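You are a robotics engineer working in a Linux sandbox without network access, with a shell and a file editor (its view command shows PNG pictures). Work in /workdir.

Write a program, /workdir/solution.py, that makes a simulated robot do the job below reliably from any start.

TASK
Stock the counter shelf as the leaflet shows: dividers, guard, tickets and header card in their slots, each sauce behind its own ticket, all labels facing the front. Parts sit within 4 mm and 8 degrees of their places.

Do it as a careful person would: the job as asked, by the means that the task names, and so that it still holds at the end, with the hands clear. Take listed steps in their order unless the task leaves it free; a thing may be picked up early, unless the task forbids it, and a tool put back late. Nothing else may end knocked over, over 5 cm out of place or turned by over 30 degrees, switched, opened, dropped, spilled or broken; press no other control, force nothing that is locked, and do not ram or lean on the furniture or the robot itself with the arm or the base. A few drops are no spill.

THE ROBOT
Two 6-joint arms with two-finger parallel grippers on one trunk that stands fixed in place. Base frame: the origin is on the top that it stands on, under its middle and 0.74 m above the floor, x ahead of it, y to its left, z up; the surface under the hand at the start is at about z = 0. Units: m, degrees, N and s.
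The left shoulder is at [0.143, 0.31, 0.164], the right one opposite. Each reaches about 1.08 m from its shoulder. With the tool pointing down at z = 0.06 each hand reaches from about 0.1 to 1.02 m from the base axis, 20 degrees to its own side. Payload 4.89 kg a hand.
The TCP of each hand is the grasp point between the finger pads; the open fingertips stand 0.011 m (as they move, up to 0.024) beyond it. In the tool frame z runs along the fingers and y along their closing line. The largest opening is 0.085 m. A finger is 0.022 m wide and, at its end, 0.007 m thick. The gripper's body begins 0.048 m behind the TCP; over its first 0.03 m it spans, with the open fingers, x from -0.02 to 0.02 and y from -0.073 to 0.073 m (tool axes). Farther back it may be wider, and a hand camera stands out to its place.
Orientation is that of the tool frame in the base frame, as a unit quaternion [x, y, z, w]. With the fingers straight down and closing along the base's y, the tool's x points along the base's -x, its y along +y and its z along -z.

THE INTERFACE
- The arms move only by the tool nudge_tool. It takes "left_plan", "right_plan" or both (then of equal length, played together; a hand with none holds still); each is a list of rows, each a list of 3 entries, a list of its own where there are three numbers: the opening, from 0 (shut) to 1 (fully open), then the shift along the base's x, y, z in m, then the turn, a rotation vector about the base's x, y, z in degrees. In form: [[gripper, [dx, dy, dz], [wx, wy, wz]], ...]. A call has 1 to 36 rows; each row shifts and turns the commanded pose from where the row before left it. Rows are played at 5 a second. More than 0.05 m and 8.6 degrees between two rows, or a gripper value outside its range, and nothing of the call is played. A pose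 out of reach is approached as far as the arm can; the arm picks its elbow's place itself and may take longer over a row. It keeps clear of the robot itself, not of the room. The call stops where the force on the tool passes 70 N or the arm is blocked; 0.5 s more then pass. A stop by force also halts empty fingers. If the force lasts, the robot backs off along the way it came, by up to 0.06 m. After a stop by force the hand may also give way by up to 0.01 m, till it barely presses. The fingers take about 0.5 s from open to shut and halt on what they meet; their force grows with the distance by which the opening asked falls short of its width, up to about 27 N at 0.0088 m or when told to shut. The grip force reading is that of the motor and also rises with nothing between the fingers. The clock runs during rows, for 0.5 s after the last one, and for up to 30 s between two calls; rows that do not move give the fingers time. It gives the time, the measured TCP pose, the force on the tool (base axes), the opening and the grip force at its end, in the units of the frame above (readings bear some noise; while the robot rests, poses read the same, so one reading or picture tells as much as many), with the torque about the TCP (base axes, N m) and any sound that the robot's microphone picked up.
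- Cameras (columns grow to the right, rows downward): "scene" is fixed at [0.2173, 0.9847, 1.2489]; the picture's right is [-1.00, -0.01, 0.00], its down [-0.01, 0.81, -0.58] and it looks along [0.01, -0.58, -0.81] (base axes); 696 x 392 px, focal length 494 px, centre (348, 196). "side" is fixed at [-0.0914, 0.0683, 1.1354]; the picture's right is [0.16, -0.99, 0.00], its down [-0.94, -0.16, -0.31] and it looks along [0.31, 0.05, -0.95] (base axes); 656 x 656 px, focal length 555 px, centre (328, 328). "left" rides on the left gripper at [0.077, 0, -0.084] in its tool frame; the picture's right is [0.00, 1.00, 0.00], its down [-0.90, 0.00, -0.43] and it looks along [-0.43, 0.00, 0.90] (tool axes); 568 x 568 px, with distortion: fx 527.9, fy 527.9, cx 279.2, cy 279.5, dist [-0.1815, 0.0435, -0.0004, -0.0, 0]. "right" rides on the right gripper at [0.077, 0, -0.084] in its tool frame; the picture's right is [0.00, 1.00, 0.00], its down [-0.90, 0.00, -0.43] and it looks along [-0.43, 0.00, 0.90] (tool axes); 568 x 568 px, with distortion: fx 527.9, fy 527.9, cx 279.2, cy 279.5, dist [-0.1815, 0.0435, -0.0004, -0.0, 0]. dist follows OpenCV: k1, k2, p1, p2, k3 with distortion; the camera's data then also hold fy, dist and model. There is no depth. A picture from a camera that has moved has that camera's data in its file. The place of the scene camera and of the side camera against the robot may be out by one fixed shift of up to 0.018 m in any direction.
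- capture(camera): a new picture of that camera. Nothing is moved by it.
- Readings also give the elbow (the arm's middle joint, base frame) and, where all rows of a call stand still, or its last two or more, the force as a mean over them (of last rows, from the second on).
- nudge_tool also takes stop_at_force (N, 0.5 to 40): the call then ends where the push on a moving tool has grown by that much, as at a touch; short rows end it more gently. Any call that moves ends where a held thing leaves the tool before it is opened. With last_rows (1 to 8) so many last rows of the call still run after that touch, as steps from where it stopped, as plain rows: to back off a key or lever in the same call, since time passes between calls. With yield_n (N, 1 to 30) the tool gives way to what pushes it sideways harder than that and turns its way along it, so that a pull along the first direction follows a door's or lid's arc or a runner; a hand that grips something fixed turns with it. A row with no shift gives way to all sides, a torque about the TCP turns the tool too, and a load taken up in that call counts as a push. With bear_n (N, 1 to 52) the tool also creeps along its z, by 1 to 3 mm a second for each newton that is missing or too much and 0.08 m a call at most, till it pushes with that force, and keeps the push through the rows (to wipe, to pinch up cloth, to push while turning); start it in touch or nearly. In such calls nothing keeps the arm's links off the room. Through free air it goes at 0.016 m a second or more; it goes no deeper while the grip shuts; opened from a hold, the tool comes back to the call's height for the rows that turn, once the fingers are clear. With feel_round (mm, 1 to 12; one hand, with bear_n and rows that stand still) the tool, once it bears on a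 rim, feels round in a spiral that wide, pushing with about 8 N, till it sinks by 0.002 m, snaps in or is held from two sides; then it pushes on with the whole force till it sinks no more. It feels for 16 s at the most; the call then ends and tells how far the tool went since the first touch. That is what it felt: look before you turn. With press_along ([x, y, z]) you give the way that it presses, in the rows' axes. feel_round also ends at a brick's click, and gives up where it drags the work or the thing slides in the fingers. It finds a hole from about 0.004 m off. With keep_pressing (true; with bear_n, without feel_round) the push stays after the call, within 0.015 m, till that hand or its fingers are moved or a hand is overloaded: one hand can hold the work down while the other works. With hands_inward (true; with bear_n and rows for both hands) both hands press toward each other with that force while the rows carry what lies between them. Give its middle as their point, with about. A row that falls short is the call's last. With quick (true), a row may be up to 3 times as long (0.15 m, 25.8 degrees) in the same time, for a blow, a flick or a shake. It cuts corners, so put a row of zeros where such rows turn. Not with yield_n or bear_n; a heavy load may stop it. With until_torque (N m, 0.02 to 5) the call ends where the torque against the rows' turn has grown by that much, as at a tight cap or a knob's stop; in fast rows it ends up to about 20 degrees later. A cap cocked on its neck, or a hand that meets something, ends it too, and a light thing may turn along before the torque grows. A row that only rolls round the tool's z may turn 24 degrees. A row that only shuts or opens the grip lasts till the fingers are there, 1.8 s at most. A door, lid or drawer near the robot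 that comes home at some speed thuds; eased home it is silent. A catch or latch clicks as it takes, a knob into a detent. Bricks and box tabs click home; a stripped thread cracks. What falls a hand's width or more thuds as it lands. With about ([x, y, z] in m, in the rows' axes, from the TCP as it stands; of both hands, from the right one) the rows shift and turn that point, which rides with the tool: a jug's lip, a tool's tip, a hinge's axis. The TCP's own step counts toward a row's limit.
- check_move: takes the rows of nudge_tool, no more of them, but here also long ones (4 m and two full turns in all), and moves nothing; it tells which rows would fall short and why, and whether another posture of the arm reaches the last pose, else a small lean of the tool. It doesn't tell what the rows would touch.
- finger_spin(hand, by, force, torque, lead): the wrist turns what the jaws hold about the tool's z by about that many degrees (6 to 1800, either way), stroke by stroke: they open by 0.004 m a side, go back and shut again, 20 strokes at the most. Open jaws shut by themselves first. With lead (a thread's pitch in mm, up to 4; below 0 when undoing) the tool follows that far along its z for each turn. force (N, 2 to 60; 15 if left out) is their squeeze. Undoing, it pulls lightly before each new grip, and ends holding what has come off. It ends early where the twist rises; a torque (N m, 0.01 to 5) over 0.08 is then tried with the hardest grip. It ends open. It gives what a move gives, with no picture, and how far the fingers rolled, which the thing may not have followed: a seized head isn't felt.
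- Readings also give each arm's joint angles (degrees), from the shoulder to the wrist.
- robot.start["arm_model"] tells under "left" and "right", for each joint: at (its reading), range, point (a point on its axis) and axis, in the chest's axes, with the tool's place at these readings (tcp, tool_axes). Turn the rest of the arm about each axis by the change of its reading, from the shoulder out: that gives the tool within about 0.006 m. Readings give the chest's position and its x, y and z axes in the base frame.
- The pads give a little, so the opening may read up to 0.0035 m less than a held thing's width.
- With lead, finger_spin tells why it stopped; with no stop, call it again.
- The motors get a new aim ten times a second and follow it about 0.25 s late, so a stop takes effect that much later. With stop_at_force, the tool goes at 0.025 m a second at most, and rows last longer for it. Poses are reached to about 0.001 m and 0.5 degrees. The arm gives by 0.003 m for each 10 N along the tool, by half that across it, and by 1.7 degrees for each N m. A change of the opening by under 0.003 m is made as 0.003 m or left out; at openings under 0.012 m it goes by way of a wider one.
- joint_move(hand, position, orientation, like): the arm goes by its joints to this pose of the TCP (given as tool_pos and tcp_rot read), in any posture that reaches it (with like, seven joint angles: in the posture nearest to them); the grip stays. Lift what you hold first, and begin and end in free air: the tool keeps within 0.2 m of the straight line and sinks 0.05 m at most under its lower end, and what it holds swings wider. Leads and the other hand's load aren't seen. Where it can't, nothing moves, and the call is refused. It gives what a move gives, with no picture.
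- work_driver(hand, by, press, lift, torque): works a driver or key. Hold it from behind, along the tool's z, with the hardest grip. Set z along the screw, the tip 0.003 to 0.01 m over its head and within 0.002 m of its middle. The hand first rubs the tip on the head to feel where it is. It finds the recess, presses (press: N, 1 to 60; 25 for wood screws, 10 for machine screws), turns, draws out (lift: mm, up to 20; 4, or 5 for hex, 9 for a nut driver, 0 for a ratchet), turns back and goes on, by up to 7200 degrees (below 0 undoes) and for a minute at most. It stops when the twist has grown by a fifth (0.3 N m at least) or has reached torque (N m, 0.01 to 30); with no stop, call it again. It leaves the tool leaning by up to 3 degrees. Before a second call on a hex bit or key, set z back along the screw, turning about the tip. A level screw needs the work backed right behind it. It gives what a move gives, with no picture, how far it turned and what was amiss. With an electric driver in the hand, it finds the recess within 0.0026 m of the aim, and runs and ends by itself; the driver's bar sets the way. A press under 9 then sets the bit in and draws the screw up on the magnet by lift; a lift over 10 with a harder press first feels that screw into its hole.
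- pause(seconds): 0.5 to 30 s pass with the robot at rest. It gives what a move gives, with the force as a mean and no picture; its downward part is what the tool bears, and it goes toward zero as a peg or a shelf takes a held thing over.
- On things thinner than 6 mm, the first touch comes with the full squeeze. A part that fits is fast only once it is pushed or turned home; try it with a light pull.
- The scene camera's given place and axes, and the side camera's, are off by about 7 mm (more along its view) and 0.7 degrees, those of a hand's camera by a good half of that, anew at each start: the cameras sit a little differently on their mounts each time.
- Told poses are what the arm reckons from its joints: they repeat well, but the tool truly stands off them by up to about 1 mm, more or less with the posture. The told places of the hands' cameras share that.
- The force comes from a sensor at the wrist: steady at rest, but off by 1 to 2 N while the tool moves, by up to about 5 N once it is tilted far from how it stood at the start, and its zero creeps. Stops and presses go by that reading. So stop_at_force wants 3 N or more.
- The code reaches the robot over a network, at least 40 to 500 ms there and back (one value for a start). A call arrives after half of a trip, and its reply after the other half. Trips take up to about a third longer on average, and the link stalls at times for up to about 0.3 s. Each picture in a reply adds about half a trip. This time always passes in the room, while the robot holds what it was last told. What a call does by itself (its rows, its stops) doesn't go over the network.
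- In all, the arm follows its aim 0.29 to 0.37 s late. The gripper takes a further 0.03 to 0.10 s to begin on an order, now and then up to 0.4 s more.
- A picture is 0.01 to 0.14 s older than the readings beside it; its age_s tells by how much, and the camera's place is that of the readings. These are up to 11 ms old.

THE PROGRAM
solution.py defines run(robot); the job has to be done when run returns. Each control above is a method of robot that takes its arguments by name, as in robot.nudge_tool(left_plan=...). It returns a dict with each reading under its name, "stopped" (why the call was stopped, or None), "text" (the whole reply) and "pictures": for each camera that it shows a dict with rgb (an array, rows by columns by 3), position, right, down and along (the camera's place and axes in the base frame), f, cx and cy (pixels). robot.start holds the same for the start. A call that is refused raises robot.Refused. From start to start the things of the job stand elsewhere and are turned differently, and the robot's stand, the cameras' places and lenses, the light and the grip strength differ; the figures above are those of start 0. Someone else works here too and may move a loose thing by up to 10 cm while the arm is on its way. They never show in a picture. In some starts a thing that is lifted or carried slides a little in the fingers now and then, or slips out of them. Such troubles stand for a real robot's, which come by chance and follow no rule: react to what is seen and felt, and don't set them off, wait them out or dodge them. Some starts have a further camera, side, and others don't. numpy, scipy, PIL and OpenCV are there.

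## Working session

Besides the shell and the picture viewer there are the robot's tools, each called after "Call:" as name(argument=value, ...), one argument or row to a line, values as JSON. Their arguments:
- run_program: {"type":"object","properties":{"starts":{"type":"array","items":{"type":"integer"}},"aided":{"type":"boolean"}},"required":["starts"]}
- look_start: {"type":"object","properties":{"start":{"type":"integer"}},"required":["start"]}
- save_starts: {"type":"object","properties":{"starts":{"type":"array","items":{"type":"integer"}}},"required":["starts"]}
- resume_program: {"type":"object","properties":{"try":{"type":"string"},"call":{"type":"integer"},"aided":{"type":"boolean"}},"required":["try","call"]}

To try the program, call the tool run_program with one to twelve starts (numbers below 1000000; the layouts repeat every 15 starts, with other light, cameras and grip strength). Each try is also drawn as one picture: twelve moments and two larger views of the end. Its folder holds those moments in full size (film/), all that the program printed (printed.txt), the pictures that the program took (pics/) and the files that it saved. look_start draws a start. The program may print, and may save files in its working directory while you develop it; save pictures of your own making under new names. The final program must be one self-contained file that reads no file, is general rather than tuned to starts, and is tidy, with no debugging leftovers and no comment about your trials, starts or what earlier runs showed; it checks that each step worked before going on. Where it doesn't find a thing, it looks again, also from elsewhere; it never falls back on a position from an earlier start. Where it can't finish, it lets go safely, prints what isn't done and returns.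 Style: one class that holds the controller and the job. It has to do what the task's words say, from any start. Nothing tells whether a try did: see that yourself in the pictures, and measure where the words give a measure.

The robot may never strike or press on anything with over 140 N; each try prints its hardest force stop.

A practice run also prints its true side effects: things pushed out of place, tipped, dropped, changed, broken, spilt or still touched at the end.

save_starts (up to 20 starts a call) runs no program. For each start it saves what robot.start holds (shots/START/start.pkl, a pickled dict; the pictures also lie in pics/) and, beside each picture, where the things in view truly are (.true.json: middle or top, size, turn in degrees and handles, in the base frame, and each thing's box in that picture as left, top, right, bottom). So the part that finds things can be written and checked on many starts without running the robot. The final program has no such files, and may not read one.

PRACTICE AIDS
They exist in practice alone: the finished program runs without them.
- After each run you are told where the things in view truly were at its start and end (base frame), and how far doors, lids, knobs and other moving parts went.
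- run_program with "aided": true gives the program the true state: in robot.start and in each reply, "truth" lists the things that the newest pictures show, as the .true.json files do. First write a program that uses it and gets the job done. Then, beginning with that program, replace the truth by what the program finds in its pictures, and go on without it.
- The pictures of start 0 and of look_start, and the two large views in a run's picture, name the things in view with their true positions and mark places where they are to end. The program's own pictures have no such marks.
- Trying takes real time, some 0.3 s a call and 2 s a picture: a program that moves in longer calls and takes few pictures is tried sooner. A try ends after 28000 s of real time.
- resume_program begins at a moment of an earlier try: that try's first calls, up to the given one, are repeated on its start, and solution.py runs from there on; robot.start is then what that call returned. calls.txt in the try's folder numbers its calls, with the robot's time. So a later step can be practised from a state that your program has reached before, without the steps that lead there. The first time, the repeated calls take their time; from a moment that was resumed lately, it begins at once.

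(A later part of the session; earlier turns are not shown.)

```bash
cd /workdir; cat src/30_things* src/45_labels*
```

```text
# ---------------------------------------------------------------- the things of the job
# Every thing has its origin in the middle of its foot. Plates, jars and the leaflet show their
# front toward their own -y; the shelf's x runs from its front to its back.

LANES = (114.0, 38.0, -38.0, -114.0)
SHELF = np.array(
    [box(-71.2, 66.3, -152, 152, 0, 50), box(-77.6, -71.2, -152, 152, 0, 60), box(66.3, 78.2, -156, 156, 0, 150.3),
     box(-107.2, -77.6, -156, 156, 0, 8), box(-101.3, -97.3, -156, 156, 8, 28),
     box(66.3, 70.4, -105.6, 105.6, 150.3, 166), box(74.3, 78.2, -105.6, 105.6, 150.3, 166)]
    + [box(x, x + 7.5, max(y - 36, -152) if y > -100 else -152, y + 36 if y < 100 else 152, 50, 60)
       for x in (-66.6, 58.7) for y in LANES]
    + [box(-107.2, -101.3, max(y - 8.6, -156), min(y + 8.6, 156), 8, 28) for y in (-152, -76, 0, 76, 152)]
    + [part for s in (-1, 1) for part in (box(-77.6, 66.3, s * 152, s * 156, 0, 100.3),
                                          box(70.4, 74.3, s * 101.4, s * 105.6, 150.3, 166),
                                          box(-11, 11, s * 156, s * 178, 0, 3))])
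HOLDERS = ([('divider', 45, y, 0, 40) for y in (99, 147, 195)] + [('guard', 0, 0, 0, 100), ('header', 0, 45, 0, 68)]
           + [('ticket', x, y, -90, 21) for y in (105, 183) for x in (-135, -73.5)])
RACK = np.array(
    [box(-153, 153, -22, 217, 0, 8)]
    + [box(x + s * 1.5, x + s * 5.5, y - half, y + half, 8, 18) if yaw else
       box(x - half, x + half, y + s * 2, y + s * 6, 8, 18) for _, x, y, yaw, half in HOLDERS for s in (-1, 1)])
TRAY = np.array([box(-122, 122, -122, 122, 0, 4)]
                + [part for s in (-1, 1) for part in (box(-122, 122, s * 119, s * 122, 4, 30),
                                                      box(s * 119, s * 122, -119, 119, 4, 30))])
LEAFLET = np.array([box(-210, 210, 0, 3, 3, 300)])
LEAFLET_LEAN = turn(x=-30)
LEAFLET_DRAWINGS = [[(81, 99), (187, 99), (187, 35), (81, 35), (81, 99)],
                    [(-61, 34), (41, 19), (60, 38), (61, 92)], [(-41, 107), (-24, 127), (42, 116)],
                    [(-194, 176), (-92, 160), (-73, 184), (-74, 233), (-175, 247)]]
LEAFLET_LANES = [[(x, 0, z) for z in (62, 82)] for x in (95, 121.3, 147.7, 174)]
# Round the shelf, the arms keep out of the room behind the counter and off the tops beside it.
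BEYOND = np.array([box(405, 2000, -2000, 2000, 0, 2000), box(-2000, 2000, 600, 2000, 0, 290),
                   box(-2000, 2000, -600, -2000, 0, 290)])
FIXTURES = {'shelf': SHELF, 'rack': RACK, 'tray': TRAY, 'leaflet': LEAFLET}
# What each is sought by: its parts, the turns to try, and the share of its edges that must match.
SOUGHT = {'shelf': ([('shelf', np.eye(4))], np.arange(-20, 21, 2), 0.6),
          'rack': ([('rack', np.eye(4))] + [(kind, stand(x, y, yaw, 8)) for kind, x, y, yaw, _ in HOLDERS],
                   np.arange(-44, 45, 2), 0.38),
          'tray': ([('tray', np.eye(4))], np.arange(-44, 45, 2), 0.33),
          'leaflet': ([('leaflet', LEAFLET_LEAN)], np.arange(-120, -59, 2), 0.52)}

# Length, thickness, height and radius of the upper corners.
PLATES = {'divider': (131, 3, 48, 7), 'guard': (302, 3, 27, 7), 'header': (200, 3, 75, 0.1), 'ticket': (56, 1.6, 40, 0.1)}
# Outline as (height, radius) from the foot up, and the heights of the rings that show as edges.
SQUAT = ([(0, 22), (4, 25.9), (54, 25.9), (61, 22.7), (63.8, 22.7), (63.9, 25.1), (79, 25.1), (80, 24.3)], (7.7, 49.5, 64, 79.5))
JARS = {'peanut': SQUAT, 'sesame': SQUAT,
        'hot pot': ([(0, 22), (4, 25.6), (69, 25.6), (76, 22), (79.6, 22), (79.7, 24.6), (95, 24.6), (96, 23.8)],
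                    (7.9, 65.4, 79.8, 95.3)),
        'oyster': ([(0, 21.6), (23, 21.6), (25, 20.3), (50, 27), (100, 27), (107, 24.7), (117.3, 20.5), (118, 19.5)],
                   (11.5, 19.6, 50, 100.3, 117.3))}
SAUCES = tuple(JARS)
# Labels as patches, one over the other: from and to which angle off the front, foot, top, lightness.
LABELS = {'peanut': [(0, 360, 7, 48, 75), (119, 241, 10, 45, 195), (123, 176, 12, 43, 165), (189, 230, 27, 40, 110),
                     (-25, 25, 41, 46, 105), (-38, 38, 28, 40, 135), (-44, 44, 22, 25, 115), (-60, 60, 7, 17, 115)],
          'sesame': [(0, 360, 7, 48, 105), (119, 241, 10, 45, 195), (123, 176, 21, 43, 165), (189, 230, 27, 40, 110),
                     (-40, 40, 28, 40, 155), (-46, 46, 21, 25, 135), (-14, 14, 9, 16, 175),
                     (52, 67, 7, 48, 88), (-67, -52, 7, 48, 88)],
          'hot pot': [(0, 360, 7, 65, 200), (123, 177, 15, 57, 165), (191, 233, 35, 54, 115), (-24, 24, 56, 61, 165),
                      (-40, 40, 40, 49, 130), (-45, 45, 28, 32, 160), (-60, 60, 7, 18, 70), (-19, 19, 11, 20, 125)],
          'oyster': [(0, 360, 49, 99, 195), (-118, 118, 49, 60, 65), (123, 176, 55, 93, 165), (189, 227, 73, 90, 115),
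                     (-24, 24, 91, 96, 160), (-29, 29, 76, 88, 110), (-45, 45, 67, 71, 155), (-18, 18, 53, 62, 170)]}
# Patches of a ticket (x, z): its yellow ground, its band, and the top and the body of its little picture.
TICKET_PATCHES = [((-26, -12, -11, 26), range(3, 23, 2)), ((-26, -24, -22, -20, 20, 22, 24, 26), (32, 34, 36)),
                  ((-21, -19, -17), (18, 19, 20)), ((-21, -19, -17), (8, 9, 10))]
# The colours of the last three on each sauce's ticket, as logarithms against the ground.
TICKET_COLOURS = {'peanut': [(-0.45, -0.77, -0.08), (-0.05, -0.04, 0.73), (-0.42, -0.72, -0.04)],
                  'sesame': [(-0.94, -0.47, 0.39), (-0.83, -0.45, 0.36), (-0.84, -0.3, 0.52)],
                  'hot pot': [(-0.35, -0.92, -0.15), (-0.27, -0.77, -0.06), (0.04, 0.06, 0.9)],
                  'oyster': [(-1.1, -0.82, 0.48), (-0.06, -0.05, 0.76), (-0.94, -0.93, 0.02)]}

# How far below its top the fingertips reach on a plate, or the pads bear on a jar.
GRIP_DEPTH = {'divider': 26, 'guard': 13.5, 'header': 32, 'ticket': 12, 'peanut': 8, 'sesame': 8, 'hot pot': 8, 'oyster': 20}
GRIP_OFFSETS = {'divider': (0, -15, 15, -30, 30), 'guard': (0, -20, 20, -38, 38), 'header': (0, -25, 25, -50, 50),
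                'ticket': (0, -8, 8, -16, 16)}
# How far above its place a thing is clear of every rim round it.
RIM = {'divider': 10, 'guard': 50, 'header': 16, 'ticket': 20, **dict.fromkeys(SAUCES, 48)}
# How deep a plate sits in its slot.
SLOT = {'divider': 10, 'guard': 10, 'header': 16, 'ticket': 16}
# The steps of the leaflet. The guard waits for the header, which stands close by it in the rack.
STEPS = [('divider', 'header'), ('guard',), tuple(sauce + ' ticket' for sauce in SAUCES), SAUCES[::-1]]


def places_for(lanes):
    """The places in the shelf's frame, by the name of what belongs there, for sauces in these lanes."""
    places = {'divider': [stand(0, y, 0, 50) for y in (76, 0, -76)],
              'header': [stand(72.35, 0, -90, 150.3)], 'guard': [stand(-68.7, 0, -90, 50)]}
    for sauce, y in zip(lanes, LANES):
        places[sauce + ' ticket'] = [stand(-102.7, y, -90, 8)]
        places[sauce] = [stand(x, y, -90, 50) for x in (29, -29)]
    return places


def crease_samples(boxes):
    """Points and directions along those edges of a set of boxes that are real creases."""
    points, ways = [], []
    for (low, high), axis, a, b in product(boxes, range(3), (0, 1), (0, 1)):
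        count = int(np.clip((high - low)[axis] / 6, 2, 30))
        share = np.roll(np.c_[(np.arange(count) + 0.5) / count, np.full(count, a), np.full(count, b)], axis, 1)
        points.append(low + share * (high - low))
        ways.append(np.tile(np.eye(3)[axis], (count, 1)))
    points, ways = np.concatenate(points), np.concatenate(ways)
    filled = 0
    for a, b in product((-0.3, 0.3), repeat=2):
        probe = points + a * np.roll(ways, 1, 1) + b * np.roll(ways, 2, 1)
        filled = filled + ((box_distance(probe, boxes) < 0) | (probe[:, 2] < 0))
    crease = filled % 2 == 1
    points, first = np.unique(points[crease].round(2), axis=0, return_index=True)
    return points, ways[crease][first]


def stroke_samples(strokes):
    """Points and directions along lines drawn on the plane y = 0."""
    points, ways = [], []
    for stroke in strokes:
        corners = np.insert(np.array(stroke, float), 1, 0, 1)
        for a, b in zip(corners, corners[1:]):
            inner = np.linspace(a, b, int(np.linalg.norm(b - a) / 4) + 3)[1:-1]
            points.append(inner)
            ways.append(np.tile(unit(b - a), (len(inner), 1)))
    return np.concatenate(points), np.concatenate(ways)


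@lru_cache(maxsize=None)
def fixture_samples(kind):
    if kind == 'leaflet':
        return stroke_samples(LEAFLET_DRAWINGS + [[(-210, 3), (210, 3), (210, 300), (-210, 300), (-210, 3)]])
    return crease_samples(FIXTURES[kind])


@lru_cache(maxsize=None)
def plate_rim(kind):
    """Points round a plate's middle plane, and the outward directions there."""
    length, _, height, radius = PLATES[kind]
    corners = [(length / 2 - radius, height - radius, radius), (radius - length / 2, height - radius, radius),
               (0.1 - length / 2, 0.1, 0.1), (length / 2 - 0.1, 0.1, 0.1)]
    rim = []
    for quarter, (x, z, r) in enumerate(corners):
        for angle in np.radians(90 * quarter + np.linspace(0, 90, 7)):
            out = np.array([np.cos(angle), 0, np.sin(angle)])
            rim.append(np.r_[np.array([x, 0, z]) + r * out, out, r > 1])
        x, z, r = corners[(quarter + 1) % 4]
        start, end = rim[-1][:3], np.array([x, 0, z]) + r * out
        count = int(np.clip(np.linalg.norm(end - start) / 2.5, 10, 24))
        rim += [np.r_[point, out, 1] for point in np.linspace(start, end, count + 2)[1:-1]]
    rim = np.array(rim)
    return rim[:, :3], rim[:, 3:6], rim[:, 6] > 0


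def plate_samples(kind, eye):
    half = PLATES[kind][1] / 2
    rim, out, smooth = plate_rim(kind)
    along = np.cross([0, 1, 0], out)
    facing = dot(eye - rim, out) > 0
    points, ways = [], []
    for side in (-half, half):
        shown = smooth & (facing | (eye[1] * np.sign(side) > half))
        points.append(rim[shown] + [0, side, 0])
        ways.append(along[shown])
    for end in rim[facing != np.roll(facing, 1)]:
        points.append(end + np.outer([-0.4, -0.2, 0, 0.2, 0.4], [0, half, 0]))
        ways.append(np.tile([0.0, 1.0, 0.0], (5, 1)))
    return np.concatenate(points), np.concatenate(ways)


def jar_samples(kind, eye):
    outline, rings = JARS[kind]
    heights, radii = np.transpose(outline)
    angle = np.radians(np.arange(0, 360, 7.5))
    out = np.c_[np.cos(angle), np.sin(angle), 0 * angle]
    points, ways = [], []
    for height in rings:
        ring = np.interp(height, heights, radii) * out + height * UP
        facing = dot(unit(eye - ring), out) > 0.1
        top = height == rings[-1] and eye[2] > height
        points.append(ring[facing | top])
        ways.append(np.cross(UP, out)[facing | top])
    for (z0, r0), (z1, r1) in zip(outline, outline[1:]):
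        slope = (r1 - r0) / (z1 - z0)
        for z in np.arange(z0 + 2, z1 - 1, 3.0):
            radius = r0 + slope * (z - z0)
            cosine = (radius + slope * (eye[2] - z)) / max(np.hypot(*eye[:2]), 1e-6)
            if abs(cosine) < 0.9:
                angle = np.arctan2(eye[1], eye[0]) + np.array([-1, 1]) * np.arccos(cosine)
                side = np.c_[np.cos(angle), np.sin(angle), 0 * angle]
                points.append(radius * side + z * UP)
                ways.append(unit(slope * side + UP))
    return np.concatenate(points), np.concatenate(ways)


def edge_samples(kind, eye):
    """Points and directions of a thing's edges, as far as they face an eye given in its own frame."""
    if kind in PLATES:
        return plate_samples(kind, eye)
    if kind in JARS:
        return jar_samples(kind, eye)
    points, ways = fixture_samples(kind)
    shown = ~hides(kind, points, eye)
    return points[shown], ways[shown]


def size_of(kind):
    """Length, thickness and height of a plate or jar."""
    if kind in PLATES:
        return np.array(PLATES[kind][:3], float)
    height, radius = np.max(JARS[kind][0], axis=0)
    return np.array([2 * radius, 2 * radius, height])


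def boxes_of(kind):
    if kind in FIXTURES:
        return FIXTURES[kind]
    length, thickness, height = size_of(kind)
    return box(-length / 2, length / 2, -thickness / 2, thickness / 2, 0, height)[None]


@lru_cache(maxsize=None)
def bounds_of(kind):
    """Middle and radius of a ball round a thing."""
    low, high = boxes_of(kind).min((0, 1)), boxes_of(kind).max((0, 1))
    return (low + high) / 2, np.linalg.norm(high - low) / 2


def hides(kind, points, eye, grow=-0.2):
    """Which of the points the thing hides from the eye; all in the thing's frame."""
    way = eye - points
    way = np.where(np.abs(way) < 1e-9, 1e-9, way)
    boxes = boxes_of(kind)
    enter, leave = 0.0, 1.0
    for k in range(3):
        a, b = ((boxes[:, end, k, None] + more - points[:, k]) / way[:, k] for end, more in ((0, -grow), (1, grow)))
        enter, leave = np.maximum(enter, np.minimum(a, b)), np.minimum(leave, np.maximum(a, b))
    if kind in JARS:
        flat, level = points[:, :2], way[:, :2]
        nearest = flat + np.clip(-dot(flat, level) / dot(level, level), enter[0], leave[0])[:, None] * level
        return (leave > enter)[0] & (dot(nearest, nearest) < (boxes[0, 1, 0] + grow) ** 2)
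    return (leave > enter).any(0)


def distance_to(thing, points):
    """Signed distance of points in the base frame from a thing."""
    local = apply(invert(thing.pose), points)
    if thing.kind in JARS:
        local = np.stack([np.hypot(local[..., 0], local[..., 1]), 0 * local[..., 0], local[..., 2]], -1)
    return box_distance(local, boxes_of(thing.kind))


@lru_cache(maxsize=None)
def thing_spheres(kind):
    """Spheres that fill a jar, or that line a plate's rim."""
    length, thickness, height = size_of(kind)
    if kind in JARS:
        foot = [(21 * np.cos(a), 21 * np.sin(a), 4, 4) for a in np.arange(10) * np.pi / 5]
        return np.array(foot + [(0, 0, z, length / 2) for z in np.linspace(length / 2, height - length / 2, 4)])
    rim = [(x, 0, z) for x in np.linspace(-length / 2, length / 2, int(length / 14) + 1) for z in (0, height)]
    rim += [(x, 0, z) for x in (-length / 2, length / 2) for z in np.linspace(0, height, 5)[1:-1]]
    return np.c_[rim, np.full(len(rim), thickness / 2)]


def grasps_of(kind):
    """Tool poses in a thing's frame that hold it well, and how much each is to be avoided."""
    if kind == 'rack':
        grasps = [stand(x, y, yaw, 10.5) @ shift(x=share * (half - 14)) @ turn(z=flip) @ DOWN @ shift(z=-tip_depth(12))
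                  for _, x, y, yaw, half in HOLDERS[:5] for share in (-1, -0.5, 0, 0.5, 1) for flip in (0, 180)]
        return np.array(grasps), np.linalg.norm(np.array(grasps)[:, :3, 3] - bounds_of(kind)[0], axis=1) / 30
    length, width, height = size_of(kind)
    grasps, costs = [], []
    if kind in PLATES:
        for offset, tilt, flip in product(GRIP_OFFSETS[kind], range(-45, 46, 9), (0, 180)):
            tip = height - GRIP_DEPTH[kind] + 11 * abs(np.sin(np.radians(tilt)))
            grasps.append(shift(offset, 0, tip) @ turn(y=tilt) @ turn(z=flip) @ DOWN @ shift(z=-tip_depth(width)))
            costs.append(abs(tilt) / 5 + 25 * abs(offset) / length)
    else:
        for yaw, tilt in product(range(0, 360, 10), (-30, -20, -10, 0, 10, 20, 30, 45)):
            middle = shift(z=height - GRIP_DEPTH[kind])
            grasps.append(middle @ turn(z=yaw) @ turn(y=tilt) @ DOWN @ shift(z=11 - tip_depth(width)))
            costs.append(abs(tilt) / 5)
    return np.array(grasps), np.array(costs)


def squared(grasp):
    """A grasp as it is once the pads have closed: the thing upright between them and in their middle."""
    across = unit(grasp[:3, 1] * [abs(grasp[0, 1]) > 0.05, 1, 0])
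    along = unit(grasp[:3, 2] - dot(grasp[:3, 2], across) * across)
    square = np.eye(4)
    square[:3] = np.c_[np.cross(across, along), across, along, grasp[:3, 3] - dot(grasp[:3, 3], across) * across]
    return square


def opening_for(kind):
    """The opening with which the fingers go round a thing."""
    return 14 if kind in PLATES else 25 if kind == 'rack' else round(size_of(kind)[1]) + 12


def new_thing(kind, pose):
    return SimpleNamespace(kind=kind, pose=pose, name=kind, source=None, done=False)


def stands_on(fixture, thing):
    """Whether a plate or jar is within the outline of a fixture."""
    foot, corners = apply(invert(fixture.pose), thing.pose[:3, 3])[:2], boxes_of(fixture.kind)[..., :2]
    return thing.kind not in FIXTURES and (foot > corners.min((0, 1))).all() and (foot < corners.max((0, 1))).all()
# ---------------------------------------------------------------- reading labels, tickets and the leaflet

TURNS = np.arange(0, 360, 2.0)


def ring_blur(sigma):
    weights = np.exp(-0.5 * (wrap(TURNS[:, None] - TURNS) / sigma) ** 2)
    return (weights / weights.sum(0)).astype(np.float32)


@lru_cache(maxsize=None)
def label_sketch(kind):
    """Heights on a label, and its lightness (logarithm) by turn of the jar, height and angle."""
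    heights = np.arange(LABELS[kind][0][2] + 2, LABELS[kind][0][3] - 1.5, 1.5)
    sketch = np.zeros((len(heights), len(TURNS)), np.float32)
    for begin, end, foot, top, lightness in LABELS[kind]:
        sketch[np.ix_((heights > foot) & (heights < top), (TURNS - begin) % 360 <= end - begin)] = lightness
    sketch = np.log(cv2.GaussianBlur(sketch @ ring_blur(2.5), (1, 0), 0.01, sigmaY=1.0) + 20)
    return heights, np.array([np.roll(sketch, k, 1) for k in range(len(TURNS))])


def label_scores(view, jar, others):
    """How much speaks, in a view, for each further turn of a jar about its axis."""
    heights, sketches = label_sketch(jar.kind)
    out = np.c_[np.sin(np.radians(TURNS)), -np.cos(np.radians(TURNS)), 0 * TURNS]
    points = apply(jar.pose, size_of(jar.kind)[0] / 2 * out + heights[:, None, None] * UP)
    way = apply(invert(jar.pose), eye_of(view)[:3, 3]) - apply(invert(jar.pose), points)
    weight = np.clip(4 * (dot(unit(way), out) - 0.12), 0, 1) * np.clip(3 * dot(unit(way[..., :2]), out[:, :2]) - 0.6, 0, 1)
    weight[weight > 0] *= in_sight(view, points[weight > 0], [o for o in others if o is not jar], 1.0)
    weight = (weight * np.minimum(350 / np.linalg.norm(way, axis=-1), 1.3) ** 2).astype(np.float32)

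    def mean(values, sigma):
        return (values * weight) @ ring_blur(sigma) / (weight @ ring_blur(sigma) + 1e-6)

    seen = np.log(mean(200 * pick(view.smooth, project(view, points)) @ np.float32([0.3, 0.59, 0.11]) / view.white, 2.5) + 12)
    seen, drawn = np.clip(seen - mean(seen, 22), -0.7, 0.7), 0.8 * (sketches - mean(sketches, 22))
    return (weight * (2 * seen - drawn) * drawn).sum((1, 2))


def best_turn(scores):
    """The turn that most speaks for, and its lead over any turn well apart from it."""
    best = scores.argmax()
    left, middle, right = scores[np.arange(best - 1, best + 2) % len(scores)]
    angle = TURNS[best] + (right - left) / max(2 * middle - left - right, 1e-6)
    return wrap(angle), middle - scores[np.abs(wrap(TURNS - angle)) > 25].max()


def colour_at(views, thing, points, others):
    """The middling colour (logarithms, against white) at points of a thing, or None where few of them show."""
    points = apply(thing.pose, points)
    seen = [pick(view.smooth, project(view, points[in_sight(view, points, [o for o in others if o is not thing])])) / view.white
            for view in views]
    seen = np.concatenate([np.zeros((0, 3))] + seen)
    return np.log(np.median(seen, 0) + 0.04) if len(seen) > len(points) / 4 else None


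def ticket_sauce(view, ticket, others):
    """The sauce that a ticket is for, or None where its colours don't tell."""
    colours = [colour_at([view], ticket, [(x, -0.8, z) for x, z in product(*patch)], others) for patch in TICKET_PATCHES]
    if any(colour is None for colour in colours):
        return None
    misfits = sorted((np.sum((colours[1:] - colours[0] - known) ** 2), sauce) for sauce, known in TICKET_COLOURS.items())
    return misfits[0][1] if misfits[0][0] < 0.7 * misfits[1][0] else None


def lane_order(colours):
    """The sauces whose tops have these colours, or None where another order would suit nearly as well."""
    orders = sorted((sum(map(sauce_likeness, order, colours)), order) for order in permutations(SAUCES))
    return orders[-1][1] if orders[-1][0] > orders[-2][0] + 0.8 else None
```

```bash
cd /workdir; cat src/60_class* src/62_plan* src/63_move* src/64_look*
```

```text
# ---------------------------------------------------------------- the controller and the job

# Room in mm: what a thing in its slot seems to lack, what a hand needs at a grasp, and what it wants on the way.
SEATED, TIGHT, ROOMY = -3.0, 1.5, 22.0
# How far above its rim a thing is held while it is looked at.
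HOVER = 14


def require(holds, trouble):
    if not holds:
        raise RuntimeError(trouble)


class Stocker:
    def __init__(self, robot):
        self.robot = robot
        self.reply = robot.start
        self.aim = {hand: self.tool(hand) for hand in HANDS}
        self.grip = dict.fromkeys(HANDS, FULL_OPENING)
        self.mount = {hand: np.zeros(6) for hand in HANDS}
        self.load = dict.fromkeys(HANDS)
        self.last_way = dict.fromkeys(HANDS)
        self.things = []
        self.fixture = {}
        self.rack_home = None
        self.failures = []
        self.places = places_for(SAUCES)

    @property
    def shelf(self):
        return self.fixture.get('shelf')

    # ---- readings

    def tool(self, hand):
        pose = shift(*1000 * np.array(self.reply[hand + '_tool_pos']))
        pose[:3, :3] = Rotation.from_quat(self.reply[hand + '_tcp_rot']).as_matrix()
        return pose

    def joints(self, hand):
        return np.delete(self.reply[hand + '_joint angles'], 2)

    def opening(self, hand):
        return 1000 * self.reply[hand + '_opening']

    def force(self, hand):
        return np.array(self.reply[hand + '_contact_force'])
    # ---- planning

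    def room(self, hand, joints, opening, load=None, skip=(), idle=None, high=False):
        """The least room, in mm, that an arm has in each of some postures (n, 6). load is a thing
        and its grasp, skip are things to ignore, idle is the other arm's posture; with high, it
        counts as little room to be lower than the tallest loose thing."""
        room = (TIGHT + 4 * np.minimum(joints - JOINT_LOW, JOINT_HIGH - joints)).min(1)
        valid = room > 0
        room[~valid] = -100
        if not valid.any():
            return room
        joints, other = joints[valid], OTHER[hand]
        idle = self.joints(other) if idle is None else idle
        tool, held = hand_spheres(round(opening)), np.zeros((0, 4))
        if load:
            held, skip = carry(invert(load[1]), thing_spheres(load[0].kind)), (*skip, load[0])
        spheres = np.concatenate([arm_spheres(hand, joints), carry(skeleton(hand, joints)[3], np.r_[tool, held])], 1)
        centres, radii = spheres[..., :3], spheres[..., 3]
        gaps = np.minimum(centres[..., 2] - radii, 160)
        if high:
            gaps = np.minimum(gaps, np.maximum(gaps - 115, 3 + gaps / 40))
        if self.shelf:
            gaps = np.minimum(gaps, box_distance(apply(invert(self.shelf.pose), centres), BEYOND) - radii)
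        gaps = np.minimum(gaps, 40)
        gaps[:, :13] = 40
        for thing in self.things:
            if not any(thing is skipped for skipped in skip):
                middle, extent = bounds_of(thing.kind)
                off = centres - apply(thing.pose, middle)
                near = dot(off, off) < (extent + radii + gaps) ** 2
                near[:, :3] = False
                gaps[near] = np.minimum(gaps[near], distance_to(thing, centres[near]) - radii[near])
        gaps[:, 3] *= 8
        gaps[:, 4:33] -= 3
        hanging = skeleton(other, idle)[3]
        fixed = arm_capsules(other, idle) + [(hanging[:3, 3], apply(hanging, [20, 0, -90]), 75)]
        fixed = MAST + fixed[:3] + [(a, b, radius + 12) for a, b, radius in fixed[3:]]
        own = [(a[:, None], b[:, None], radius) for a, b, radius in arm_capsules(hand, joints)]
        for first, (a, b, radius) in [(4, c) for c in fixed] + [(21, c) for c in own[:4]] + [(30, own[4])]:
            apart = segment_distance(centres[:, first:], np.array(a, float), np.array(b, float)) - radius
            apart[:, 33 + len(tool) - first:] += 18 if radius == FOOT else -6
            gaps[:, first:] = np.minimum(gaps[:, first:], 2 * (apart - radii[:, first:]) - 4)
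        room[valid] = np.minimum(room[valid], gaps.min(1))
        return room

    def way_up(self, hand, pose, **setting):
        """Postures straight up from a pose, as far as it takes to have room."""
        joints = joints_for(hand, np.array([shift(z=z) @ pose for z in range(0, 260, 12)]))
        room = self.room(hand, joints, high=True, **setting)
        bare = self.room(hand, joints, **{**setting, 'load': None, 'skip': setting['load'][:1]}) if setting['load'] else room
        blocked = (bare < min(bare[0], TIGHT) - 1) | (room < min(room[0], SEATED))
        count = np.argmax(np.r_[False, blocked[1:], True])
        return joints[:np.argmax(np.minimum(room[:count], ROOMY) - 0.02 * np.arange(count)) + 1]

    def detours(self, hand, a, b, **setting):
        """Lists of corner postures from one posture to another: ever higher ones, then ones to the side."""
        for share in (0, 0.12, 0.25, 0.5, 1):
            yield a, raised(a, share), raised(b, share), b
        for share in (0.5, 1):
            top = raised(raised(a, share), share)
            yield a, top, np.r_[b[0], top[1:]], raised(b, share), b
        random = np.random.default_rng(0)
        aside = random.normal(size=(150, 6)) * [35, 15, 25, 20, 15, 30]
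        aside[:, 3] += aside[:, 1] + aside[:, 2]
        aside[:, 3:5] *= [[1, 0]] if setting['load'] else 1
        corners = a + random.uniform(size=(150, 1)) * (b - a) + aside
        corners = corners[self.room(hand, corners, high=True, **setting) > ROOMY]
        for corner in sorted(corners, key=lambda c: np.abs(c - a)[:3].max() + np.abs(c - b)[:3].max())[:24]:
            yield a, corner, b

    def crossings(self, hand, a, b, **setting):
        """Ways of postures from one to another: the detours that have room, then the least cramped."""
        ends = self.room(hand, np.array([a, b]), high=True, **setting)
        if ends[1] < 0 or ends[0] < (0 if setting['load'] else SEATED):
            return
        cramped = []
        for corners in self.detours(hand, a, b, **setting):
            joints = np.concatenate([joint_line(*pair) for pair in zip(corners, corners[1:])])
            room = self.room(hand, joints, high=True, **setting)
            gone = np.cumsum(np.abs(np.diff(np.r_[[a], joints], axis=0))[:, :3].max(1))
            lack = (np.minimum(np.minimum(ends[0] + gone, ends[1] + gone[-1] - gone) - 1, ROOMY - 4) - room).max()
            if room.min() > min(ends[0] - 1, TIGHT):
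                if lack < 2:
                    yield joints
                elif lack < 14:
                    cramped.append((lack + len(joints) / 20, joints))
        yield from (joints for _, joints in sorted(cramped, key=lambda way: way[0]))

    def routes(self, hand, start, goal, **setting):
        """Ways of postures from one pose to another: straight up, across with room, straight down."""
        up, down = self.way_up(hand, start, **setting), self.way_up(hand, goal, **setting)[::-1]
        return (np.concatenate([up, across, down[1:]]) for across in self.crossings(hand, up[-1], down[0], **setting))

    def parking(self, hand):
        """The upright posture that is turned as far out of the way as the things round the foot allow."""
        swing = joint_line(np.r_[self.joints(hand)[0], PARKED[1:]], PARKED)
        housing = arm_spheres(hand, swing)[:, 3]
        gaps = np.min([distance_to(thing, housing[:, :3]) - housing[:, 3] for thing in self.things], 0)
        free = np.argmax(np.r_[gaps < min(gaps[0], 1), True])
        return swing[max(free - 1 - 4 * (free < len(swing)), 0)]

    def grasp_room(self, hand, thing, pose, grasps):
        """The room that a hand has with each grasp of a thing at a pose, and just above it."""
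        setting = dict(opening=opening_for(thing.kind), skip=(thing,), idle=self.parking(OTHER[hand]))
        room = self.room(hand, joints_for(hand, pose @ grasps), **setting)
        fits = room > TIGHT
        above = self.room(hand, joints_for(hand, shift(z=50) @ pose @ grasps[fits]), **setting)
        room[fits] = np.minimum(room[fits], above)
        return room

    def plan_carry(self, thing, goal):
        """The best hand and grasp to take a thing to a pose, or None. What has failed before is shunned."""
        grasps, costs = grasps_of(thing.kind)
        options = []
        for hand in HANDS:
            room = self.grasp_room(hand, thing, goal, grasps)
            fits = room > TIGHT
            room[fits] = np.minimum(room[fits], self.grasp_room(hand, thing, thing.pose, grasps[fits]))
            fits = np.flatnonzero(room > TIGHT)
            cost = costs[fits] + 30 / room[fits] + np.linalg.norm((thing.pose[:3, 3] - SHOULDER[hand])[:2]) / 200
            for failed in self.failures:
                if failed.thing.name == thing.name and failed.hand == hand:
                    unlike = np.linalg.norm((grasps[fits] - failed.grasp)[:, :3] * [1, 1, 1, 0.02], axis=(1, 2))
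                    cost += 1.5 + 3 * np.exp(-4 * unlike ** 2)
            options += [(cost[k], hand, grasps[fits[k]]) for k in np.argsort(cost)[:8]]
        for _, hand, grasp in sorted(options, key=lambda option: option[0]):
            setting = dict(opening=opening_for(thing.kind), idle=self.parking(OTHER[hand]))
            way = next(self.routes(hand, thing.pose @ grasp, goal @ grasp, load=(thing, grasp), **setting), None)
            if way is not None and self.room(hand, way, load=(thing, grasp), **setting).min() > SEATED and next(
                    self.routes(hand, self.aim[hand], thing.pose @ grasp, load=None, skip=(thing,), **setting), None) is not None:
                return SimpleNamespace(thing=thing, hand=hand, grasp=grasp, goal=goal)
        return None
    # ---- moving

    def rows(self, hand, poses):
        steps = [step_between(a, b) for a, b in zip([self.aim[hand], *poses], poses)]
        return [[self.grip[hand] / FULL_OPENING, (move / 1000).round(7).tolist(), spin.round(5).tolist()] for move, spin in steps]

    def play(self, hand, poses, rest=2, **options):
        """Lead a hand through poses, one a row. Tells whether it came through without a stop."""
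        rows = self.rows(hand, [*poses] + [poses[-1]] * rest)
        self.aim[hand] = poses[-1]
        for first in range(0, len(rows), 36):
            self.reply = self.robot.nudge_tool(**{hand + '_plan': rows[first:first + 36]}, **options)
            stopped = self.reply['stopped'] or 'out of reach' in self.reply['text']
            if stopped:
                self.aim[hand] = self.tool(hand)
            if self.load[hand]:
                thing, grasp = self.load[hand]
                thing.pose = self.tool(hand) @ invert(grasp)
                if 'left the tool' in self.reply['text'] or not self.holds(hand, thing):
                    self.load[hand] = None
                    raise RuntimeError(f'the {thing.name} has slipped out of the fingers')
            if stopped:
                return False
        return True

    def follow(self, hand, ways):
        """Go along the first of some ways of postures that the robot accepts. Tells whether the hand arrived."""
        for joints in islice(ways, 5):
            poses = paced(hand, joints)
            few = poses[np.linspace(len(poses) - 1, 0, min(len(poses), 36), endpoint=len(poses) <= 36)[::-1].round().astype(int)]
            if 'short' not in self.robot.check_move(**{hand + '_plan': self.rows(hand, few)})['text']:
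                self.last_way[hand] = joints
                free = self.play(hand, poses)
                move, spin = step_between(self.tool(hand), poses[-1])
                if free and np.linalg.norm(move) < 4 and np.linalg.norm(spin) < 2:
                    return True
                self.aim[hand] = self.tool(hand)
                break
        return False

    def posture(self, hand):
        joints = joints_for(hand, self.aim[hand])
        return joints if np.isfinite(joints).all() else self.joints(hand)

    def setting(self, hand):
        return dict(opening=max(self.grip[hand], self.opening(hand)), load=self.load[hand])

    def travel(self, hand, pose):
        return self.follow(hand, self.routes(hand, self.aim[hand], pose, **self.setting(hand)))

    def creep(self, hand, pose, force=5, step=5.0):
        """Go straight to a pose, but stop at a touch. Tells whether the way was free."""
        return self.play(hand, line(self.aim[hand], pose, step, 2), stop_at_force=force)

    def approach(self, hand, pose):
        """Come down to a pose in short steps, each making up for the play in the joints that the last one showed."""
        move, spin = np.zeros(3), np.zeros(3)
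        for height in (9, 6, 4, 2, 0):
            wanted = shift(z=height) @ pose
            aim = turn(*spin) @ wanted
            aim[:3, 3] = wanted[:3, 3] + move
            if not self.creep(hand, aim, 4):
                return False
            short = step_between(self.tool(hand), wanted)
            move, spin = move + short[0] * [1, 1, 0], spin + short[1]
        return True

    def rise(self, hand):
        """Go straight up until the hand is clear of everything."""
        way = self.way_up(hand, self.aim[hand], **self.setting(hand))
        if len(way) > 1:
            self.creep(hand, skeleton(hand, way[-1])[3], 12)

    def set_grip(self, hand, opening):
        if self.grip[hand] != opening:
            self.grip[hand] = opening
            self.play(hand, [self.aim[hand]], rest=4)

    def park(self, hand):
        """Bring an arm out of the way; where no way leads there, it first goes back the way it came."""
        goal, back, setting = self.parking(hand), self.last_way[hand], self.setting(hand)
        for _ in range(2):
            up = self.way_up(hand, self.aim[hand], **setting)
            if np.abs(up[0] - goal).max() < 3 or self.follow(
                    hand, (np.r_[up, across] for across in self.crossings(hand, up[-1], goal, **setting))):
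                return
            if back is not None and np.abs(back[-1] - up[0]).max() < 3 and self.room(hand, back, **setting).min() > SEATED:
                self.follow(hand, [back[::-1]])
        raise RuntimeError(f'the {hand} arm cannot get out of the way')
    # ---- looking

    def picture(self, hand):
        shot = self.robot.capture(camera=hand)['pictures'][hand]
        camera = np.eye(4)
        camera[:3] = np.c_[shot['right'], shot['down'], shot['along'], 1000 * np.array(shot['position'])]
        view = SimpleNamespace(rgb=shot['rgb'], smooth=cv2.GaussianBlur(shot['rgb'].astype(np.float32), (0, 0), 0.7),
                               tool=self.tool(hand), camera=camera, mount=self.mount[hand], lens=shot['dist'],
                               focal=shot['f'], centre=np.array([shot['cx'], shot['cy']]))
        spheres = []
        for arm in HANDS:
            links, fingers = arm_spheres(arm, self.joints(arm)) * [1, 1, 1, 0.92], hand_spheres(round(self.opening(arm)))
            if arm == hand:
                links, fingers = links[:21], fingers[fingers[:, 0] < 40]
            spheres += [links, carry(self.tool(arm), fingers + [0, 0, 0, 2.5 if view.mount.any() else 5])]
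        view.open = open_pixels(view, np.concatenate(spheres))
        view.white = np.percentile(view.smooth[view.open > 0].mean(1), 85)
        return view

    def glance(self, hand, target):
        """Turn the wrist alone until its camera faces a point, and take a picture."""
        now = self.posture(hand)
        wrists = np.array(list(product(range(0, 141, 5), range(30, 151, 5), range(-165, 166, 15))))
        joints = np.c_[np.tile(now[:3], (len(wrists), 1)), wrists]
        poses = skeleton(hand, joints)[3]
        eyes = poses @ CAMERA @ turn(y=6)
        astray = unit(target - eyes[:, :3, 3]) - eyes[:, :3, 2]
        cost = 100 * dot(astray, astray) + poses[:, 2, 1] ** 2 + (1 + poses[:, 2, 2]) ** 2 + ((wrists[:, 2] - now[5]) / 500) ** 2
        for goal in joints[np.argsort(cost)[:40]]:
            way = np.r_[[now], joint_line(now, goal)]
            room = self.room(hand, way, **self.setting(hand))
            if room.min() >= min(room[0], ROOMY / 2) and self.follow(hand, [way]):
                break
        return self.picture(hand)

    def blocked(self, hand, joints, target, skip):
        """For which postures something stands between the hand's camera and a point."""
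        eyes = (skeleton(hand, joints)[3] @ CAMERA)[:, :3, 3]
        hidden = np.zeros(len(eyes), bool)
        for links in (arm_spheres(hand, joints)[:, :21], arm_spheres(OTHER[hand], self.joints(OTHER[hand]))):
            hidden |= (segment_distance(links[..., :3], eyes[:, None], target) < links[..., 3] + 15).any(1)
        for thing in self.things:
            if thing is not skip:
                back = invert(thing.pose)
                hidden |= hides(thing.kind, apply(back, eyes), apply(back, target))
        return hidden

    def face(self, hand, target, distance, yaws, slant=CAMERA_SLANT, subject=None, idle=None):
        """Bring a camera to face a point from about this distance and slant, along one of some yaws; tells whether
        it did. The subject does not count as hiding the point; idle is a posture that the other arm needs next."""
        self.rise(hand)
        self.set_grip(hand, FULL_OPENING)
        wishes = np.array(list(product(range(-180, 180, 15), (-20, -10, 0, 10), (1, 1.25, 1.6))), float)
        wishes[:, 0] += yaws[0]
        poses = np.array([gaze(target, yaw, slant + more, distance * times) for yaw, more, times in wishes])
        joints = joints_for(hand, poses)
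        room = self.room(hand, joints, high=True, **self.setting(hand))
        if idle is not None:
            room = np.minimum(room, self.room(hand, joints, idle=idle, **self.setting(hand)))
        fits = room > ROOMY / 2
        wishes, poses, joints = wishes[fits], poses[fits], joints[fits]
        cost = np.abs(wishes[:, 1]) / 12 + 4 * wishes[:, 2] + np.abs(joints - self.posture(hand)).max(1, initial=0) / 150
        cost += 5 * self.blocked(hand, joints, target, subject) + np.abs(wrap(wishes[:, :1] - yaws)).min(1) / 25
        for _ in range(min(len(cost), 8)):
            pose = poses[cost.argmin()]
            if self.travel(hand, pose):
                return True
            cost += 5 * (np.linalg.norm(poses[:, :3, 3] - pose[:3, 3], axis=1) < 90)
        return False

    def look_round(self, thing, point, distance, yaws, slant=CAMERA_SLANT, far_hand=False):
        """Pictures of a point of a thing along each of some yaws of the thing, by the nearer hand or the other."""
        target = apply(thing.pose, point)
        hand = 'left' if (target[1] > 0) != far_hand else 'right'
        self.park(OTHER[hand])
        shoot = self.shelf_picture if thing is self.shelf else self.picture
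        return [shoot(hand) for yaw in yaws if self.face(hand, target, distance, [yaw_of(thing.pose) + yaw], slant, thing)]

    def refit(self, views, thing, spread, reach=8, pivot=(0, 0, 0)):
        """Fit a thing to views; gives the share of its edges that match, or 0 where too few show."""
        (count, match), = fit(views, [thing], self.things, spread, reach, pivot) if views else [(0, 0)]
        return match if count > 10 else 0.0

    def shelf_picture(self, hand):
        """A picture, with its camera and tool shifted so that the shelf shows where it is known to be."""
        view, known = self.picture(hand), self.shelf.pose
        match = self.refit([view], self.shelf, [2, 2, 2, 0.1, 0.1, 0.4], 12, (0, 0, 60))
        error, self.shelf.pose = known @ invert(self.shelf.pose), known
        if match > 0.3:
            view.camera, view.tool = error @ view.camera, error @ view.tool
        return view

    def calibrate(self, hand):
        """Learn how a hand's camera sits, from the shelf as it shows from all round."""
        self.park(OTHER[hand])
        heading = yaw_of(self.shelf.pose)
        posts = (0, 340, 135), (60, 215, 75), (0, 300, 0), (-60, 215, -75), (0, 340, -135)
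        views = [self.picture(hand) for y, distance, yaw in posts
                 if self.face(hand, apply(self.shelf.pose, [-15, y, 60]), distance, [heading + yaw], subject=self.shelf)]
        require(len(views) > 2, 'too few views of the shelf')
        for reach in (12, 0):
            (_, match), = fit(views, [self.shelf], self.things, [3, 3, 0.2, 0.02, 0.02, 0.5], reach, calibrate=True)
        require(match > 0.5, 'cannot make out the shelf')
```

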